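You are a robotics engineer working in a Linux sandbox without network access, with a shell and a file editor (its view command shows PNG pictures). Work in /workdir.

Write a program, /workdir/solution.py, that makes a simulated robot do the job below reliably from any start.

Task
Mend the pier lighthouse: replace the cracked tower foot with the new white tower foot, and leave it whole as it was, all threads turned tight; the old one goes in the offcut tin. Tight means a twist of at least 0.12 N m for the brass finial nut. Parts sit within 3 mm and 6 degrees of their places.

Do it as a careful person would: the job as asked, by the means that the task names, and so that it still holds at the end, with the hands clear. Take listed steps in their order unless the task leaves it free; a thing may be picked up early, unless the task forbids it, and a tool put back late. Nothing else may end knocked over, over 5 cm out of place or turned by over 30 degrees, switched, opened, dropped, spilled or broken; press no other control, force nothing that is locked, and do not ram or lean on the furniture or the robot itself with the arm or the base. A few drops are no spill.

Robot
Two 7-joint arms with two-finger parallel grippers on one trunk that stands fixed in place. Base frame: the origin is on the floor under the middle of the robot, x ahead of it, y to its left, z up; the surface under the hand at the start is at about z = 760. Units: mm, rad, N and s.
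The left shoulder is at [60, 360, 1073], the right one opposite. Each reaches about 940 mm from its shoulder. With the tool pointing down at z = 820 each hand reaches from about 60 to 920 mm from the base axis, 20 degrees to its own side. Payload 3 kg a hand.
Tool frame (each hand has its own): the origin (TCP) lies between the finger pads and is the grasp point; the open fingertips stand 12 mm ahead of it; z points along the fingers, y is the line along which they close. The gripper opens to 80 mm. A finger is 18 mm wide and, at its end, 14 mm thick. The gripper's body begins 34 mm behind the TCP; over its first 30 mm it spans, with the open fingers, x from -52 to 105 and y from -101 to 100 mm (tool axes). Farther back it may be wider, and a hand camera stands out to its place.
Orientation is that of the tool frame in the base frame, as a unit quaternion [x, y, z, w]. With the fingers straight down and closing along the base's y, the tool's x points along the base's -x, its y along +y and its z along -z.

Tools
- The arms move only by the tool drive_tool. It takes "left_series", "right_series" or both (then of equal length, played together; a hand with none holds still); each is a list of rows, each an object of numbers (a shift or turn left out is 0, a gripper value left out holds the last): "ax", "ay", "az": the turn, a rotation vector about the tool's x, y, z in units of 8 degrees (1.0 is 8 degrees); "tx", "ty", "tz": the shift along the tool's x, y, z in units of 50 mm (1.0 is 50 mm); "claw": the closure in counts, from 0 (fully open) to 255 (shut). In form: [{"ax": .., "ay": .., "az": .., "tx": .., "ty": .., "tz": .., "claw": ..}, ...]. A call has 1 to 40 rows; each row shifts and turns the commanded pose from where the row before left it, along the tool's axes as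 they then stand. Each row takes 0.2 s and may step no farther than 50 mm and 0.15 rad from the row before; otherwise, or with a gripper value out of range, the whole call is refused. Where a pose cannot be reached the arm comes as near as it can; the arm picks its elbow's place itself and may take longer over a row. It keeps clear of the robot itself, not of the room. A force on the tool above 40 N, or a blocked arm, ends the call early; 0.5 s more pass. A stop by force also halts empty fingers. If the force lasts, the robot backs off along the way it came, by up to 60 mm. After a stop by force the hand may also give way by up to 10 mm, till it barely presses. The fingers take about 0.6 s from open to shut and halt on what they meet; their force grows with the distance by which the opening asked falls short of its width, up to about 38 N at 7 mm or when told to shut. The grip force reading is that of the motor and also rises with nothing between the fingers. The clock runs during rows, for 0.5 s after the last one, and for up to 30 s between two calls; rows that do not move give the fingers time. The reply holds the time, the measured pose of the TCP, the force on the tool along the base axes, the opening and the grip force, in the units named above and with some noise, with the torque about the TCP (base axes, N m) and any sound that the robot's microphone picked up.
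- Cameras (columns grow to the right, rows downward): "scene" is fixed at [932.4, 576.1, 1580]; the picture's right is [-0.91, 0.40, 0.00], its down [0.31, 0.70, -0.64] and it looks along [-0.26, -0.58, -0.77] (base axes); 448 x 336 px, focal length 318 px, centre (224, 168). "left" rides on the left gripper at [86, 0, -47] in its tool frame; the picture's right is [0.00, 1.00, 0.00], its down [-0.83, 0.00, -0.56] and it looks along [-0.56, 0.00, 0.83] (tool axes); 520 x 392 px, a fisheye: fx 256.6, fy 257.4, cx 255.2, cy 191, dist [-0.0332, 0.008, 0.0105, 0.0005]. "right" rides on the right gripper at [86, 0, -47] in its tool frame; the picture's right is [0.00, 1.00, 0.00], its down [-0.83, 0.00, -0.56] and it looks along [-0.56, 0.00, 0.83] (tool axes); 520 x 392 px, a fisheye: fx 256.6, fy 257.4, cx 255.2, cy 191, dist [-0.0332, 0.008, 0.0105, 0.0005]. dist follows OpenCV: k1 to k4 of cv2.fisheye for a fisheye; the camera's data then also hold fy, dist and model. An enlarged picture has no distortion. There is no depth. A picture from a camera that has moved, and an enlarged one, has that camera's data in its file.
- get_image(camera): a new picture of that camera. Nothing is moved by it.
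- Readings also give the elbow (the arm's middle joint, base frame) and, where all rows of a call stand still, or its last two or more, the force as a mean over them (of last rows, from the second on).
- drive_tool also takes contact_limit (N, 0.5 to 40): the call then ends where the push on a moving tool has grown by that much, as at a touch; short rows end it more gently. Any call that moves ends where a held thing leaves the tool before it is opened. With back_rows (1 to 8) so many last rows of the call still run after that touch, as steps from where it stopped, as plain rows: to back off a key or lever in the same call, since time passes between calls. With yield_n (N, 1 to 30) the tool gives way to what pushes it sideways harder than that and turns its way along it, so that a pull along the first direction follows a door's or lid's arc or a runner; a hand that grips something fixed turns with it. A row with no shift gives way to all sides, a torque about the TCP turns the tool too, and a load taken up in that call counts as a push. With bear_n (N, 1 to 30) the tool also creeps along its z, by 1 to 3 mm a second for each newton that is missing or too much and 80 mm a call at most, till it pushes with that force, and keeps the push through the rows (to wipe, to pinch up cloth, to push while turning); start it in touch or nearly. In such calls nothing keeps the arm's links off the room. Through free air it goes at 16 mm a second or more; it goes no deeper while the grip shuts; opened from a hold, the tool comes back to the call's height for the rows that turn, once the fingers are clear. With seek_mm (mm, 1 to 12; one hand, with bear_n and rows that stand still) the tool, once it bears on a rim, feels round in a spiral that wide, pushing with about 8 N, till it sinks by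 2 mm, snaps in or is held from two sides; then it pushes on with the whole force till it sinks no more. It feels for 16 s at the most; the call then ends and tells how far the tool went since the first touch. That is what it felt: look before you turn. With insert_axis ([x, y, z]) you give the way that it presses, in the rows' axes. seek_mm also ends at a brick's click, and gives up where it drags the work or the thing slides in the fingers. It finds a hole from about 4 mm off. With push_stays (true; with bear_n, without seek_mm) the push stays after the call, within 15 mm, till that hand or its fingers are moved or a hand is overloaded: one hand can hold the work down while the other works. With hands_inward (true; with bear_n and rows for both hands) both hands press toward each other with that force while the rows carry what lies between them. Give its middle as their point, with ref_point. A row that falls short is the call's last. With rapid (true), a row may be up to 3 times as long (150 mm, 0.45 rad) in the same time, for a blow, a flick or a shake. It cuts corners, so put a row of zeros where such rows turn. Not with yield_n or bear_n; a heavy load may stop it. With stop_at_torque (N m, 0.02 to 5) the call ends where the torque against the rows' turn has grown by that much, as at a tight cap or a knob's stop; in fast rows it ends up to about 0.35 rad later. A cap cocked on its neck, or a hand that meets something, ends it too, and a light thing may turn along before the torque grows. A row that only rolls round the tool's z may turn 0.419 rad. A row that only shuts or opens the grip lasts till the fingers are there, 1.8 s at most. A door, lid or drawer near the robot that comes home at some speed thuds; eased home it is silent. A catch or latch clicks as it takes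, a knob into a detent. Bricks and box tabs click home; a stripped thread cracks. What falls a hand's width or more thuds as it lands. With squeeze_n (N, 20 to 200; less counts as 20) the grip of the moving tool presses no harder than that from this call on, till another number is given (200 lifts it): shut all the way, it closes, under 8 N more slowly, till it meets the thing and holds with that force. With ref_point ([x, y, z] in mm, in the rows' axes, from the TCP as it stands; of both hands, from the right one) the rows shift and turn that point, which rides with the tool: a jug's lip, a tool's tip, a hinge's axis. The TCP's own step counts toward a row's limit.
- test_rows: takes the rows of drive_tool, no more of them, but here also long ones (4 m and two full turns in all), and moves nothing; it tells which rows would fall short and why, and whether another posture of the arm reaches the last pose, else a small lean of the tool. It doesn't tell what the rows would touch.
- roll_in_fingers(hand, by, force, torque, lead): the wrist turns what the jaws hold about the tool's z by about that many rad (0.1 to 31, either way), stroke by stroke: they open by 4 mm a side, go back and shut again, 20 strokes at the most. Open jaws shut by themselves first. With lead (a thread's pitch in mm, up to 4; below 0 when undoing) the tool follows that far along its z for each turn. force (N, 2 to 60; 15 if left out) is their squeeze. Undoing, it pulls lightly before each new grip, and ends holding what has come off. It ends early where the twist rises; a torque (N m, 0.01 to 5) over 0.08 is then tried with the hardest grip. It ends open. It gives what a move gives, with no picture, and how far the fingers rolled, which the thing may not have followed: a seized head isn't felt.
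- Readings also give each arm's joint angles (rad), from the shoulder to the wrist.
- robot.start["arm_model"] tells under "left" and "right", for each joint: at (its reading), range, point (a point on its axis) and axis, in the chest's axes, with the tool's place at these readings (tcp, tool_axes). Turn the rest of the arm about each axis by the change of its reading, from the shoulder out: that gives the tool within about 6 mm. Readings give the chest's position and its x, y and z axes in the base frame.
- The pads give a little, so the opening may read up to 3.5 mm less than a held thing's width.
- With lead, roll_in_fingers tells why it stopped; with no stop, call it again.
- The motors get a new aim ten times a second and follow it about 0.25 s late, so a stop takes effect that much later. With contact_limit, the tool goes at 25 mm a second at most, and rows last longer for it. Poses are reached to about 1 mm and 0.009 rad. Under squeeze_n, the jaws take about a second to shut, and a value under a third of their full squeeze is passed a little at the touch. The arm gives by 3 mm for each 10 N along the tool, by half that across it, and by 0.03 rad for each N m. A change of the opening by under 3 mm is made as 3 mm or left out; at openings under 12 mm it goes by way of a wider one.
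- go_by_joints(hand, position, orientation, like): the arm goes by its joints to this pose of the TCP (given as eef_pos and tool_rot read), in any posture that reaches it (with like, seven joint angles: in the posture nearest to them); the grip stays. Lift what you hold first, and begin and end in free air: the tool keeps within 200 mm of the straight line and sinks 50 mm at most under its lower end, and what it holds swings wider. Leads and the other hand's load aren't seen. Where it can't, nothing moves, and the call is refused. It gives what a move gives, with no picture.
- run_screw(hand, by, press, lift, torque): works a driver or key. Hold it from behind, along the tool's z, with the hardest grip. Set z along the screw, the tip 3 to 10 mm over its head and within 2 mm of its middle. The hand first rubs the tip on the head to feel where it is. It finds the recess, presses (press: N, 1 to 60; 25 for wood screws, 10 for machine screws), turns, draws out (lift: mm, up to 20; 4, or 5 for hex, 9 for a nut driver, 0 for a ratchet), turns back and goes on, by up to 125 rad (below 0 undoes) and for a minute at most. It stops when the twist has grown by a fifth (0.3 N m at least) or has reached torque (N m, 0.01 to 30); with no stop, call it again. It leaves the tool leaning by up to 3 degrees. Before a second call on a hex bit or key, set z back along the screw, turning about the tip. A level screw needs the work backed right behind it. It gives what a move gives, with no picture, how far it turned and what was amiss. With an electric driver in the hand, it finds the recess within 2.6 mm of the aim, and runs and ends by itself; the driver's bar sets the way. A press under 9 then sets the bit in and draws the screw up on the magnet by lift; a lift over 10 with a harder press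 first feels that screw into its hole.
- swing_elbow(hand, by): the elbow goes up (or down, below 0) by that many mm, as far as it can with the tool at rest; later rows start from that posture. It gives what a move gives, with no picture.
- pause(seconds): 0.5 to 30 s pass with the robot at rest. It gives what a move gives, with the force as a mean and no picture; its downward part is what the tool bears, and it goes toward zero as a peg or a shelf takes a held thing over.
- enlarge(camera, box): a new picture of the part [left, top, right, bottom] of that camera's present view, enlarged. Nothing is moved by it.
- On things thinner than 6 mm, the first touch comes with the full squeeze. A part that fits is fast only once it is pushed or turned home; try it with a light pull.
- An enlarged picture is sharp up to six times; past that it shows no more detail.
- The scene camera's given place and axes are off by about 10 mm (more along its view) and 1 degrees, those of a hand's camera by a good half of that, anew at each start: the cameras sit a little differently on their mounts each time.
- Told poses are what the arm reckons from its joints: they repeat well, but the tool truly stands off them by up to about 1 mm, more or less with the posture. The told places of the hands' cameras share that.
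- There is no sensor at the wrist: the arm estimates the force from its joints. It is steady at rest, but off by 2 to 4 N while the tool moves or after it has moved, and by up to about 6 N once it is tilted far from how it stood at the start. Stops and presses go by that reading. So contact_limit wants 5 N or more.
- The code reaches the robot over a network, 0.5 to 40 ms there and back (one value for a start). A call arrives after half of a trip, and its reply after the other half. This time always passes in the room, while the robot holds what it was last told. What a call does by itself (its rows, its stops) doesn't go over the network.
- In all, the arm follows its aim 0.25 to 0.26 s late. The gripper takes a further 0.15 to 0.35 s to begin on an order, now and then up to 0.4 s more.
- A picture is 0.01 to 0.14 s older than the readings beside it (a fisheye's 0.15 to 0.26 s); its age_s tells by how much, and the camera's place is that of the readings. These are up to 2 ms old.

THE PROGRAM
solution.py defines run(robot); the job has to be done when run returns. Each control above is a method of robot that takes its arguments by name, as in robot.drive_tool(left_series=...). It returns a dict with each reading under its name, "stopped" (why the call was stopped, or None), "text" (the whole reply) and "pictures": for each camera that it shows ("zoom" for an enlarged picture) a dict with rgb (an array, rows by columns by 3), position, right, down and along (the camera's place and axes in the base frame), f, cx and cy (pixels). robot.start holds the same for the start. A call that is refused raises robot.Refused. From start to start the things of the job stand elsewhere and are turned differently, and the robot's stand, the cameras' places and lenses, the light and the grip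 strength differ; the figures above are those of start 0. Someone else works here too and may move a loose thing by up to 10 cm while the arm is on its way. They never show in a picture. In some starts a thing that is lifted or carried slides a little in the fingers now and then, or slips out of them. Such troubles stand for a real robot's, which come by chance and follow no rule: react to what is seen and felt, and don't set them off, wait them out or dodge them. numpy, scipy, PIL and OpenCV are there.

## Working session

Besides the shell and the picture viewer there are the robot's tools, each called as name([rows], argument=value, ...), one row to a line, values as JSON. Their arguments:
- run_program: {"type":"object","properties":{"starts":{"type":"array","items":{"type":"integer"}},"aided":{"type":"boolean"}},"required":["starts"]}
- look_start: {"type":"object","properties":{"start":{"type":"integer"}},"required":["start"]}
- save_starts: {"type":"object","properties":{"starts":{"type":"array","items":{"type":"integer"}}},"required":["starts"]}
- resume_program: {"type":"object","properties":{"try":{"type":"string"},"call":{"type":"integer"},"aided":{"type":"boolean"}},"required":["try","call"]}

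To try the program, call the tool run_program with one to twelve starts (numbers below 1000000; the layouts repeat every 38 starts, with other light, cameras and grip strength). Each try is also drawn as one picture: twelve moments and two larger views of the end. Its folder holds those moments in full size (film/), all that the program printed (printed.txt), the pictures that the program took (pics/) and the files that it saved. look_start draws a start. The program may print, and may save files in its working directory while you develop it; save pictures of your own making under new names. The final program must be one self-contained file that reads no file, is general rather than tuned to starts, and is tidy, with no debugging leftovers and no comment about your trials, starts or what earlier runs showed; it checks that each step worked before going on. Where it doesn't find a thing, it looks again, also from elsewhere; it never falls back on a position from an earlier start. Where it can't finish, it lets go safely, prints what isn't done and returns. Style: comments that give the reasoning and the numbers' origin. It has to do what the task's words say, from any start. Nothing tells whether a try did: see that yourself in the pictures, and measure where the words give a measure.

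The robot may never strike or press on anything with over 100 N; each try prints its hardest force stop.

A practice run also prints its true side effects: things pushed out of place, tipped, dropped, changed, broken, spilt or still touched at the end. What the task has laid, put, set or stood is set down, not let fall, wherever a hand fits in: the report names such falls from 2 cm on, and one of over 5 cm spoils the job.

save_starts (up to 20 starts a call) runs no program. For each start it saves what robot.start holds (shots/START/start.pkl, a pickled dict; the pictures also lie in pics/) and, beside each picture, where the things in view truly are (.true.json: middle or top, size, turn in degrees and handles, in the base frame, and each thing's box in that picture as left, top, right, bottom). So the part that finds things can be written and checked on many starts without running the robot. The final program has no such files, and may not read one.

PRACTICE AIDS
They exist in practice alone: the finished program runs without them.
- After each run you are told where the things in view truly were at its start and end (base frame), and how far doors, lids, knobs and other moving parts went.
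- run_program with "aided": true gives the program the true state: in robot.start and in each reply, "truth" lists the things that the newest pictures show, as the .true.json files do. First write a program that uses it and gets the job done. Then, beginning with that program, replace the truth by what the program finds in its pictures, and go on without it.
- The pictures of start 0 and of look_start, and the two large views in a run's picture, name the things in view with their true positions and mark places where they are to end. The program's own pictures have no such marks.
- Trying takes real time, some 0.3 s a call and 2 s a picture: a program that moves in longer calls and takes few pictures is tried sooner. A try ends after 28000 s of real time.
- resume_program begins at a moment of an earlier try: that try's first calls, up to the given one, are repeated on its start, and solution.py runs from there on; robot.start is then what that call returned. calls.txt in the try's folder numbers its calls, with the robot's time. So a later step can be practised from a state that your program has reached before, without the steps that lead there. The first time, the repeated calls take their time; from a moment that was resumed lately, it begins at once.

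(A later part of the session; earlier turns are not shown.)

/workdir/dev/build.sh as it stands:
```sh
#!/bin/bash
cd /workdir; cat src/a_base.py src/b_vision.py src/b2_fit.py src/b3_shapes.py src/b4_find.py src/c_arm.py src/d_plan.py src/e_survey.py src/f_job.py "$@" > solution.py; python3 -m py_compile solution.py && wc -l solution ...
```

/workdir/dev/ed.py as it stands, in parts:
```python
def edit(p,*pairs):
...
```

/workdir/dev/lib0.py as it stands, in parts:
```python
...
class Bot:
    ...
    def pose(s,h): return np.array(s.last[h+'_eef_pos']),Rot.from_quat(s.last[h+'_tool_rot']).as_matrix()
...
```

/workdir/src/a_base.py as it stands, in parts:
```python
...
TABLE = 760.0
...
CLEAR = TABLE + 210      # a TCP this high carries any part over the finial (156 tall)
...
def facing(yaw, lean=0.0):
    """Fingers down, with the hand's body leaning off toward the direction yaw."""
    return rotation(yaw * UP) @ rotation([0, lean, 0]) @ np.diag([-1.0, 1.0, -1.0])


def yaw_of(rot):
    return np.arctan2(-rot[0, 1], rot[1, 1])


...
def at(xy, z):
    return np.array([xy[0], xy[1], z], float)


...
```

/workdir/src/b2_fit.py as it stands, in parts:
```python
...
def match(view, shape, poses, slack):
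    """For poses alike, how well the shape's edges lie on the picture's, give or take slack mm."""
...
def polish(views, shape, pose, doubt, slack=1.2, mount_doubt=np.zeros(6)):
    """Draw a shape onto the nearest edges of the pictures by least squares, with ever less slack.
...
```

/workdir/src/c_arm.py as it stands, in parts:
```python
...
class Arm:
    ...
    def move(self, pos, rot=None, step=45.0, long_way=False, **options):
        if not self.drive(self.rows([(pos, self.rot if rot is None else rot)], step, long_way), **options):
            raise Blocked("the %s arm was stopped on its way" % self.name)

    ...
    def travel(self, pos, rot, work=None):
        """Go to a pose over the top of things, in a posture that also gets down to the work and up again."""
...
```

```bash
cd /workdir && cat src/a_base.py && cat src/e_survey.py && cat src/d_plan.py
```

```text
"""Mend the pier lighthouse.

The lighthouse is a stack of turned parts on a rod, held by a finial nut. One hand
unscrews the nut, stands the parts on free table, puts the cracked foot in the tin,
threads the new foot and the parts back on and turns the nut tight. Every place comes
from fitting the things' outlines to pictures from the hand's camera.
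Lengths are in mm, angles in rad.
"""
from contextlib import suppress
from dataclasses import dataclass

import cv2
import numpy as np
from scipy.ndimage import grey_closing, map_coordinates
from scipy.spatial.transform import Rotation

TABLE = 760.0
UP = np.array([0.0, 0.0, 1.0])
TURN = 2 * np.pi
YAWS = np.arange(24) * TURN / 24
CLEAR = TABLE + 210      # a TCP this high carries any part over the finial (156 tall)
LEAN = np.radians(43)    # so leant, the rod passes between the palm and the camera
ASIDE = 33               # so far toward the camera, a held part doesn't hide what it is to go onto
CAMERA = np.array([86.0, 0.0, -47.0])   # in the tool frame, as given
GIVE = 0.3               # mm that the arm yields for each newton along the tool
STILL = [{"tx": 0.0}]


class Trouble(Exception):
    """The job can't be finished."""


class Setback(Trouble):
    """A step didn't work out, and is worth another go."""


class Blocked(Setback):
    """An arm didn't get where it was sent."""


def rotation(vector):
    return cv2.Rodrigues(np.asarray(vector, float))[0]


def rotation_vector(matrix):
    return Rotation.from_matrix(matrix).as_rotvec()


def facing(yaw, lean=0.0):
    """Fingers down, with the hand's body leaning off toward the direction yaw."""
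    return rotation(yaw * UP) @ rotation([0, lean, 0]) @ np.diag([-1.0, 1.0, -1.0])


def yaw_of(rot):
    return np.arctan2(-rot[0, 1], rot[1, 1])


def towards(yaw):
    return np.array([np.cos(yaw), np.sin(yaw), 0.0])


def wrap(angle, period=TURN):
    return (angle + period / 2) % period - period / 2


def at(xy, z):
    return np.array([xy[0], xy[1], z], float)


def cage(xy, radius, low, high):
    """Points round an upright cylinder, its heights counted from the table."""
    return [at(xy, TABLE + height) + radius * towards(side * TURN / 8) for height in (low, high) for side in range(8)]


def norm(vectors):
    return np.linalg.norm(vectors, axis=-1)


def ramp(x, zero, one):
    return np.clip((x - zero) / (one - zero), 0, 1)


def blur(image, sigma):
    return cv2.GaussianBlur(np.asarray(image, np.float32), (0, 0), sigma)


# ---------------------------------------------------------------------- finding things

REACH = 810     # from the shoulder; farther out a hand can't lean every way
LOOKOUTS = [np.array([x, y]) for x in (450, 800) for y in (-600, -250, 100, 450)]
# A thing that is there matches by about 0.6, and one that isn't by about 0.1.
# More is asked of a thing that is sought among lookalikes.
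THERE, SURELY_THERE = 0.3, 0.45


class Eyes:
    """Finds the things with the hands' cameras and keeps the bench's knowledge of them up to date."""

    def __init__(self, arms, bench):
        self.arms, self.bench, self.active = arms, bench, arms[0]
        self.workers = arms     # after the survey, only those with a calibrated camera

    def use(self, arm):
        """One arm works at a time, with the other out of its way."""
        for other in self.arms:
            if other is not arm:
                other.rest()
        self.active = arm
        return arm

    def arm_for(self, place, liked):
        return min(self.workers, key=lambda arm: max(norm(place[:2] - arm.shoulder[:2]), REACH) - (arm is liked))

    def look_over(self, spot, yaw):
        """A wide picture with the spot near its middle: the camera looks 34 degrees ahead of the fingers."""
        if not self.active.held:
            self.active.open(max(self.active.gap + 5, 38))      # the fingers may be shut on the rod
        arm = self.use(self.arm_for(spot, self.active))
        arm.travel(arm.nearest(at(spot, TABLE + 270) - 90 * towards(yaw)), facing(yaw))
        if not arm.held:
            arm.open(80)
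        view = arm.look()
        self.bench.note(view)
        return view

    def likely_places(self, name, near, signs):
        """Yield (picture, place) from three sides of where a thing should be, then from all over the table."""
        lookouts = [(near[:2], yaw) for yaw in (0, 1.1, -1.1)]
        lookouts += [(spot, 0) for spot in sorted(LOOKOUTS, key=lambda spot: norm(spot - near[:2]))]
        for spot, yaw in lookouts:
            try:
                view = self.look_over(spot, yaw)
            except Blocked:
                continue
            for cell in peaks(signs(view) * np.exp(-(norm(PLAN - spot) / 350) ** 2), 8):
                yield view, PLAN[cell]
        raise Trouble("the %s is nowhere to be seen" % name)

    def find_oblong(self, name, near, signs, shape, top, enough):
        """Find the pier or the tin. The first of them that a camera sees also serves to calibrate it."""
        for wide, xy in self.likely_places(name, near, signs):
            arm, raw = wide.arm, not wide.arm.mount.any()
            view = arm.look_at(cage(xy, 95, 0, top))
            poses = [standing(xy, 0, near[3] + turn) for turn in np.arange(-3, 3) * np.pi / 6]
            pose, score = fit(view, shape, poses, (27, 27, 27 * raw, 0.26, 0), 4.5)
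            if score > enough and view.shows(placed(shape.edges[0][:, 0], pose)).mean() > 0.7:
                return self.calibrate_on(view, shape, standing(pose, 0, pose[3]), top) if raw else pose

    def calibrate_on(self, view, shape, pose, top):
        arm, views = view.arm, [view]
        arm.travel(arm.nearest(at(pose, CLEAR + 25)), facing(0))
        for roll, height in ((-2.35, 80), (-0.8, 25), (2.35, 80), (0.8, 25)):
            arm.move(at(arm.pos, TABLE + top + height))
            arm.drive(arm.roll(roll - arm.rolled))
            views.append(arm.look_at(cage(pose, 75, 0, 28) + cage(pose, 30, top, top)))
        pose, score = calibrate(views, shape, pose)
        if score < THERE:
            arm.mount = np.zeros(6)
            raise Setback("the pictures for calibrating the %s camera disagree" % arm.name)
        return pose

    def find_tower(self):
        stack = self.bench.stack
        self.bench.pier = self.find_oblong("lighthouse", self.bench.pier, lambda view: tower_signs(view, stack),
                                           tower_shape(stack), NUT.seat + NUT.height, THERE)

    def find_tin(self):
        self.bench.tin = self.find_oblong("offcut tin", self.bench.tin, tin_signs, TIN, 80, SURELY_THERE)

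    def survey(self, views):
        """Find everything, beginning with the first pictures, whose cameras disagree by some 20 mm."""
        def best_place(signs):
            layer = sum(blur(cv2.dilate(signs(view), np.ones((9, 9))), 3) for view in views)
            return standing(PLAN[np.unravel_index(layer.argmax(), layer.shape)])

        bench = self.bench
        for view in views:
            bench.note(view)
        bench.tin, bench.pier = best_place(tin_signs), best_place(lambda view: tower_signs(view, bench.stack))
        self.active = self.arm_for(bench.tin, self.active)      # if it can, one arm does it all
        self.find_tower()
        self.find_tin()
        self.workers = [arm for arm in self.arms if arm.mount.any()]
        self.find_part(NEW_FOOT, bench.pier)

    def find_part(self, part, near):
        """Find a part that isn't where it was: back on the rod, or on the table whichever way up."""
        bench, shape, looked_at = self.bench, part_shape(part), None
        its_turn = part.seat == OLD_FOOT.seat + sum(below.height for below in bench.stack)
        for wide, xy in self.likely_places(part.name, near, lambda view: part_signs(view, part)):
            if its_turn and wide is not looked_at and norm(near[:2] - bench.pier[:2]) < 60:
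                looked_at = wide
                if self.height_on_rod(wide.arm.look_at(cage(bench.pier, 30, 20, 160)), part) is not None:
                    return bench.stack.append(part)
            if any(norm(xy - pose[:2]) < 25 for pose in [bench.pier, *bench.places.values()]):
                continue
            view = wide.arm.look_at(cage(xy, part.radius + 20, 0, part.height))
            pose, score = fit(view, shape, resting_poses(part, xy), (15, 15, 0, 0, 0), 2.5, (5, 5, 2, 0.2, 0.1))
            if score > SURELY_THERE and colour_share(wide, part, pose) > 0.15:
                bench.places[part] = pose
                return

    def watch_tower(self, arm, also=(), turned=(-0.3, 0, 0.3)):
        """Look at the tower, and also at some more points, from where the hand is. The pier is loose:
        it creeps while it is worked on, and may have turned by about one of the given angles."""
        bench = self.bench
        view = arm.look_at(cage(bench.pier, 26, 0, 160) + list(also))
        poses = [bench.pier + [0, 0, 0, turn, 0] for turn in turned]
        pose, score = fit(view, tower_shape(bench.stack), poses, (6, 6, 0, 0.15, 0))
        if score < THERE:
            self.find_tower()
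            raise Setback("the pier wasn't where it had been")
        bench.pier = pose
        return view

    def height_on_rod(self, view, part):
        """How far over its seat a part sits on the rod; None if it isn't there. Held, it shows less of itself."""
        pose, score = fit(view, part_shape(part), standing(self.bench.pier, part.seat + 3), (1, 1, 6, 0, 0), 1.0)
        return pose[2] - TABLE - part.seat if score > (THERE / 2 if view.held else THERE) else None

    def watch_part(self, arm, part, pose):
        """The exact pose of a part that should lie under the open hand."""
        view = arm.look_at(cage(waist(part, pose), 42, 0, part.height))
        upright = abs(pose[4]) < 0.4
        spans = (7.5, 7.5, 1, 0, 0) if upright else (7.5, 7.5, 3, 0.1, 0.03)
        pose, score = fit(view, part_shape(part), pose * [1, 1, 1, 1, not upright], spans)
        if score < THERE:
            raise Setback("the %s wasn't where it had been" % part.name)
        self.bench.headings[part] = true_heading(view, part, pose, self.bench.headings.get(part, self.bench.pier[3]))
        return pose


def held_pose(view, part):
    """How a part sits in the fingers, and how well that matches. It can slide along the pads and tilt
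    between them; a tapered one can also tilt toward one of them."""
    shape, yaw, found = part_shape(part), yaw_of(view.rot), []
    undersides = around(-part.grip * UP, (9, 0, 7.5), (1.5, 1.5, 1.5))
    for tilt in np.linspace(-0.24, 0.24, 9):
        poses = np.array([[*place, yaw, tilt, 0] for place in placed(undersides, np.r_[view.pos, yaw, tilt])])
        doubt = (2, 2, 2, 0, 0.05, 0.05 * (part in (NEW_FOOT, TOWER_TOP)))
        found.append(polish([view], shape, poses[match(view, shape, poses, 1).argmax()], doubt))
    # Tilted into the line of sight, all its rings would match the top one. So the fits are
    # compared by how much of the picture they account for; in doubt, less tilt wins.
    pose = max(found, key=lambda pose: explained(view, shape, pose) * (1 - norm(pose[4:])))
    return pose, match(view, shape, pose[None], 0.3)[0]


# --------------------------------------------------------------------------- the bench

def turns(pos, liked, lean, step=YAWS[1], cost=0.0):
    """Options (cost, TCP, orientation) for a hand at pos, turned from the liked yaw in such steps."""
    return [(cost + 0.8 * np.sqrt(abs(wrap(turn))), pos, facing(liked + turn, lean))
            for turn in np.arange(0, TURN - 0.01, step)]


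class Bench:
    """What is known to be on the table, and where a hand has room among it."""

    def __init__(self):
        self.pier = self.tin = None             # their poses; the rod stands on the pier's middle
        self.stack = [OLD_FOOT, *UPPER_PARTS]   # on the rod, from below
        self.places = {}                        # the poses of the parts on the table or in the tin
        self.headings = {}                      # how these are turned about their axes
        self.bare_votes = self.all_votes = 0.0
        self.free = None                        # distance to the nearest thing; < 0 within things

    def note(self, view):
        bare, weight = bare_table(view)
        self.bare_votes, self.all_votes = self.bare_votes + bare * weight, self.all_votes + weight
        bare = (self.bare_votes > 0.6 * self.all_votes + 0.01).astype(np.uint8)
        outside, inside = (cv2.distanceTransform(mask, cv2.DIST_L2, 5) for mask in (bare, 1 - bare))
        self.free = CELL * (outside - inside)

    def posts(self, but):
        """The known things as upright cylinders (x, y, radius, height), the rod and its stack first."""
        stack_height = OLD_FOOT.seat + sum(part.height for part in self.stack)
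        posts = [(*self.pier[:2], 12, TIP + 10), (*self.pier[:2], 24, stack_height)]
        posts += [(*(self.pier[:3] + step * towards(self.pier[3]))[:2], 14, 24) for step in (-55, -35, 35, 55)]
        posts += [(x, y, 2, z - TABLE) for x, y, z in placed(TIN_RIM[::3, 0], self.tin)]
        posts += [(*waist(part, pose)[:2], part.radius, max(part.height, 16))
                  for part, pose in self.places.items() if part is not but]
        return np.array(posts)

    def crowding(self, balls, posts, pos):
        """A cost for coming within 15 mm of known things, and a milder one for the others,
        which are taken to be the taller the wider they are."""
        if norm(pos[:2] - self.pier[:2]) < 10:      # working on the tower itself
            posts = posts[2:]
        beside = np.maximum(norm(balls[:, None, :2] - posts[:, :2]) - posts[:, 2], 0)
        above = np.maximum(balls[:, 2:3] - TABLE - posts[:, 3], 0)
        room = (np.hypot(beside, above) - balls[:, 3:]).min()
        unknown = (beside.min(1) > 45) & (norm(balls[:, :2] - pos[:2]) > 45)
        guessed = np.clip(10 - 2 * on_plan(self.free, balls[:, :2]), 0, 170) * unknown
        return (max(15 - room, 0) / 5) ** 2 + 3 * ramp(TABLE + guessed - balls[:, 2] + balls[:, 3], 0, 40).max()

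    def stance(self, arm, part, options):
        """The TCP and orientation, among the options, that leave the hand and the arm's joints most room."""
        posts, best = self.posts(part), (np.inf, None, None)
        options = [(cost + self.crowding(hand_balls(pos, rot, part.width + 14), posts, pos), pos, rot)
                   for cost, pos, rot in options]
        for cost, pos, rot in sorted(options, key=lambda option: option[0]):
            if cost > best[0] - 0.2:
                break
            joints, room = arm.posture(pos, rot)
            if room > 0:
                room = min(room, arm.posture(at(pos + ASIDE * towards(yaw_of(rot)), CLEAR), rot)[1])
            cost += 6 * ramp(room, 0.6, 0) ** 2 + 3 * self.crowding(arm.wrist_balls(joints), posts, pos)
            if room > 0 and cost < best[0]:
                best = cost, pos, rot
        if best[1] is None:
            raise Trouble("the %s hand can't reach the place of the %s" % (arm.name, part.name))
        return best[1:]

    def free_spots(self, arms, near):
        """The best few (cost, place) to stand a part: on bare table, apart, and in easy reach."""
        spots = PLAN[::10, ::10].reshape(-1, 2)
        room = 50 if len(arms) == 1 else 80     # at a hand-over, hands come from two sides
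        cost = 20 * ramp(on_plan(self.free, spots), room, 10) ** 2 + norm(spots - near[:2]) / 250
        keep_off = [(self.pier, 130), (self.tin, 130)]
        for pose, apart in keep_off + [(pose, 120 if part is NEW_FOOT else 70) for part, pose in self.places.items()]:
            cost += 20 * ramp(norm(spots - pose[:2]), apart, apart - 25) ** 2
        for arm in arms:
            cost += 10 * ramp(np.abs(norm(spots - arm.shoulder[:2]) - 550), 200, 350) ** 2
        return [(cost[index], spots[index]) for index in np.argsort(cost)[:20]]
```

```bash
cd /workdir && cat src/b4_find.py && cat dev/ed.py && cat dev/sum.sh dev/pr.sh
```

```text
# ------------------------------------------------------------- searching wide pictures

SEA = (-1.35, -0.75, -0.5)      # the colour of the pier's plate, as with the parts


def plan_match(view, edges, directions=(0.0,), slack=2.0):
    """How well level edges lie on the picture's, for each of their directions and each place on the plan."""
    rgb, shown = plan_view(view, edges[0, 0, 2])
    shown = cv2.erode(shown.astype(np.uint8), np.ones((5, 5)))
    field = blur(edge_directions(rgb) * shown[..., None], slack / CELL)
    field /= np.maximum(norm(field), 0.7)[..., None]    # a whole faint outline beats half a strong one
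    reach, layers = int(norm(edges[:, 0, :2]).max() / CELL) + 1, []
    for direction in directions:
        start, end = np.moveaxis(edges @ rotation(direction * UP).T, 1, 0)[..., :2]
        angle = 2 * np.arctan2(*(end - start).T[::-1])
        kernel = np.zeros((2 * reach + 1, 2 * reach + 1, 2), np.float32)
        np.add.at(kernel, tuple((start.T / CELL + reach).round().astype(int)), np.c_[np.cos(angle), -np.sin(angle)])
        layers.append(sum(cv2.filter2D(field[..., k], -1, kernel[..., k] / len(edges)) for k in (0, 1)))
    return np.array(layers)


def wood_colour(view):
    """The table's colour at each place. Against it, the lamps and the camera's cast drop out."""
    level, bare = np.log(plan_view(view, 0)[0] + 10), bare_table(view)[0]
    return (blur(level * bare[..., None], 35) + np.median(level[bare], 0) / 1000) / (blur(bare, 35) + 0.001)[..., None]


def likeness(rgb, wood, colour):
    """How much pixels look like a colour; the stronger a colour, the more it varies."""
    off = np.log(rgb + 10) - wood - colour
    shade = off.mean(-1)
    return np.exp(-(norm(off - shade[..., None]) / (0.13 + 0.25 * np.ptp(colour))) ** 4
                  - (shade / (0.3 + 0.4 * abs(np.mean(colour)))) ** 4)


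def patches(view, wood, colour, height, radius):
    """Where on the plan there is a patch of this colour and size at this height."""
    rgb, shown = plan_view(view, height)
    like = likeness(rgb, wood, colour) * shown
    return (blur(like, 0.5 * radius / CELL) - blur(like, 1.5 * radius / CELL)).clip(0)


def oblong_signs(view, outline):
    return plan_match(view, outline, np.arange(30) * np.pi / 30).max(0).clip(0) ** 3


def tin_signs(view):
    return oblong_signs(view, TIN_RIM)


def tower_signs(view, parts):
    """The sea's colour, together with the outline of its plate or the green and the red of the tower."""
    wood = wood_colour(view)
    tower = sum(patches(view, wood, part.colour, part.seat + 8, part.radius)
                for part in (TOWER_TOP, ROOF, ROOF) if part in parts)
    return np.sqrt(patches(view, wood, SEA, 8, 60)) * (oblong_signs(view, PIER_EDGES[0]) + tower)


def part_signs(view, part):
    """A round edge of the part's size, best round a patch of its colour; in shade, white looks like the table."""
    radius, height = max(part.outline, key=lambda corner: corner[0] + corner[1] / 2)
    roundness = plan_match(view, ring(radius, height))[0].clip(0)
    return roundness ** 2 * (0.2 + patches(view, wood_colour(view), part.colour, height, radius))


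def colour_share(view, part, pose):
    """How much of a part, if it had this pose, would have its colour."""
    points = placed(np.vstack([ring(0.6 * radius, height)[:, 0] for radius, height in part.outline]), pose)
    return likeness(view.colours(points[None]), on_plan(wood_colour(view), pose[:2]), part.colour).mean()


def peaks(layer, count):
    """The cells of the highest few summits on the plan, 30 mm apart or more."""
    tops = np.argwhere((layer == cv2.dilate(layer, np.ones((31, 31)))) & (layer > 0))
    return sorted(map(tuple, tops), key=lambda cell: -layer[cell])[:count]


def edit(p,*pairs):
    p='/workdir/src/'+p+'.py'; s=open(p).read()
    for a,b in pairs:
        if isinstance(a,tuple):
            i=s.index(a[0]); j=s.index(a[1],i) if a[1] else len(s); s=s[:i]+b+s[j:]
        else:
            assert s.count(a)==1,(p,a,s.count(a)); s=s.replace(a,b)
    open(p,'w').write(s)
#!/bin/bash
cd /workdir; for d in runs/$1_*; do r=${d#runs/}; echo "== $r"; dev/pr.sh $r 900 | grep -E "w\[|Trying|DROP|  !|JUMP|END|Stopped|Error" | grep -v "go_by_joints None\|held thing left" | sed 's/ON finial.*//' | cut -c1-${2:-190}; done
#!/bin/bash
cat /workdir/runs/$1/printed.txt /workdir/runs/$1/out.txt 2>/dev/null | grep -v '^$' | cut -c1-${2:-200}
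```

```bash
cd /workdir/dev && python3 - <<'E'
from ed import edit
edit('f_job',("""            arm.travel(at(bench.pier, TABLE + 155), facing(yaw_of(arm.rot)))
""","""            arm.travel(at(bench.pier, CLEAR), facing(yaw_of(arm.rot)), at(bench.pier, TABLE + 155))
            arm.move(at(bench.pier, TABLE + 155), contact_limit=18)
"""))
edit('b2_fit',("""    rough.sort(key=lambda pose: -match(view, shape, pose[None], 0.7 * step)[0])
    fine = [polish([view], shape, pose, doubt or spans, step) for pose in rough[:6]]
""","""    scores = np.array([match(view, shape, pose[None], 0.7 * step)[0] for pose in rough]).clip(0)
    fine = [polish([view], shape, rough[index], doubt or spans, step)
            for index in np.argsort(-scores)[:10] if scores[index] >= 0.7 * scores.max()]
"""))
E
cd /workdir; dev/build.sh dev/spy.py dev/w.py; cat dev/spy.py dev/w.py | head -120
```

```text
1430 solution.py


import pickle, time, traceback, sys, functools
np.set_printoptions(precision=2, suppress=True, linewidth=200)
NAMES = {OLD_FOOT: 'cracked tower foot', NEW_FOOT: 'white tower foot', TOWER_TOP: 'red tower top', GALLERY: 'black gallery', LANTERN: 'yellow lantern', ROOF: 'green roof', NUT: 'brass finial nut'}
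HOOK = []
class Spy:
    def __init__(s, robot):
        s.r = robot; s.start = robot.start; s.Refused = robot.Refused; s.log = []; s.truth = {}; s.last = robot.start; s.note('start', {}, robot.start)
    def note(s, name, k, rep):
        if 'left_eef_pos' in rep: s.last = rep
        f = sys._getframe(); tag = []; part = ''
        while f:
            if isinstance(f.f_locals.get('self'), (Job, Eyes)):
                tag.append(f.f_code.co_name); part = getattr(f.f_locals.get('part'), 'name', part)
            f = f.f_back
        s.tag = '/'.join(tag[::-1][1:]) + ':' + part
        for t in rep.get('truth') or []:
            n = t['name'] + ('' if 'centre' in t else '_top'); o = s.truth.get(n)
            if o and n in [*NAMES.values(), 'model pier', 'offcut tin']:
                c = np.array(t['centre'])
                if 'put_back' not in s.tag and norm(c - o['centre']) > 6 and min(norm(c - s.last[h + '_eef_pos']) for h in ('left', 'right')) > 25: print('  ** JUMP', len(s.log), s.tag, n, o['centre'], c, t.get('tilt'))
            s.truth[n] = t
        s.log.append((s.tag, {a: b for a, b in rep.items() if a != 'truth'}, {a: b for a, b in s.last.items() if a not in ('pictures', 'text', 'truth', 'arm_model')}, dict(s.truth), name, {a: (len(b) if 'series' in a else b) for a, b in k.items()}))
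        if rep.get('heard') or name == 'go_by_joints' or (rep.get('stopped') and k.get('contact_limit') != 9 and name != 'roll_in_fingers'): print('  !', len(s.log) - 1, s.tag, name, rep.get('heard'), str(rep.get('stopped'))[:100])
        return rep
    def __getattr__(s, name):
        def f(**k):
            for h in HOOK: h(s, name, k)
            try: return s.note(name, k, getattr(s.r, name)(**k))
            except s.Refused as e: print('  ! refused', name, e, k.get('position')); raise
        return f
def say(*a): print('%3d %5.1f' % (len(SPY.log) - 1, SPY.last['time']), *a)
def tru(n):
    t = SPY.truth.get(NAMES.get(n, n)); return np.array([*t['centre'][:2], t['foot_top_z'][0], t['yaw'], t['tilt']]) if t else np.zeros(5)
def deg(p): return p * [1, 1, 1, 57.3, 57.3]
def after(cls, name, show):
    old = getattr(cls, name)
    def new(*a, **k):
        r = old(*a, **k); show(r, *a, **k); return r
    setattr(cls, name, new)
FITS = []
_fit, _held = fit, held_pose
def fit(*a, **k):
    r = _fit(*a, **k); FITS.append((len(SPY.log) - 1, sys._getframe(1).f_code.co_name, SPY.tag, *r))
    if FITS[-1][1] in ('find_part', 'find_oblong', 'discard', 'unscrew') or (FITS[-1][1] != 'held_pose' and r[1] < 0.4): say('  fit', FITS[-1][1], deg(r[0]).round(), '%.2f' % r[1])
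    return r
def held_pose(view, part):
    p, sc = r = _held(view, part); say('held', part.name, (placed(part.grip * UP, p)[0] - view.pos) @ facing(p[3]), 'tilt %.1f (%d) score %.2f' % (p[4] * 57.3, tru(part)[4], sc)); return r
after(Eyes, 'calibrate_on', lambda r, s, v, *a: say('calibrated', v.arm.name, v.arm.mount, deg(r)))
after(Eyes, 'survey', lambda r, s, *a: say('survey', deg(s.bench.pier) - tru('model pier'), deg(s.bench.tin) - tru('offcut tin')))
after(Eyes, 'find_part', lambda r, s, p, n: say('found', p.name, deg(s.bench.places[p]).round() if p in s.bench.places else 'on rod', tru(p)))
after(Job, 'approach', lambda r, s, arm, p, *a: say('at', SPY.tag, r[0].round(), round(yaw_of(r[1]) * 57.3), 'j4 %.2f' % arm.joints[3]))

after(Job, 'put_on', lambda r, s, p: say('ON', p.name, (tru(p) - tru('model pier') - [0, 0, p.seat, 0, 0]), 'mod %.0f' % wrap((tru(p) - tru('model pier'))[3], np.degrees(p.repeat)), 'pier', deg(s.bench.pier).round()))
_run = run
def run(robot):
    global SPY
    out = sys.stdout; sys.stdout = open('out.txt', 'w', buffering=1); SPY = Spy(robot); t = time.process_time()
    try: _run(SPY)
    except Exception: print(traceback.format_exc()[-1200:])
    finally: say('cpu', time.process_time() - t); pickle.dump(SPY.log, open('log.pkl', 'wb')); pickle.dump(FITS, open('fits.pkl', 'wb')); sys.stdout = out

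def _rel(): return '%d/%d' % (wrap(tru(NUT)[3] - tru('model pier')[3], 360), tru('model pier')[3])
after(Arm, 'wind', lambda r, s, *a: print('w[%s%s]' % (_rel(), ' T' if r else SPY.last['stopped'] or ''), end=' '))
after(Job, 'withdraw', lambda r, s: say('END', _rel(), 'pier', tru('model pier')[:2] - SPY.log[0][3]['model pier']['centre'][:2], tru('model pier')[3] - SPY.log[0][3]['model pier']['yaw'], 'mod', [round(wrap((tru(p) - tru('model pier'))[3], np.degrees(p.repeat))) for p in (NEW_FOOT, GALLERY, LANTERN)]))
```

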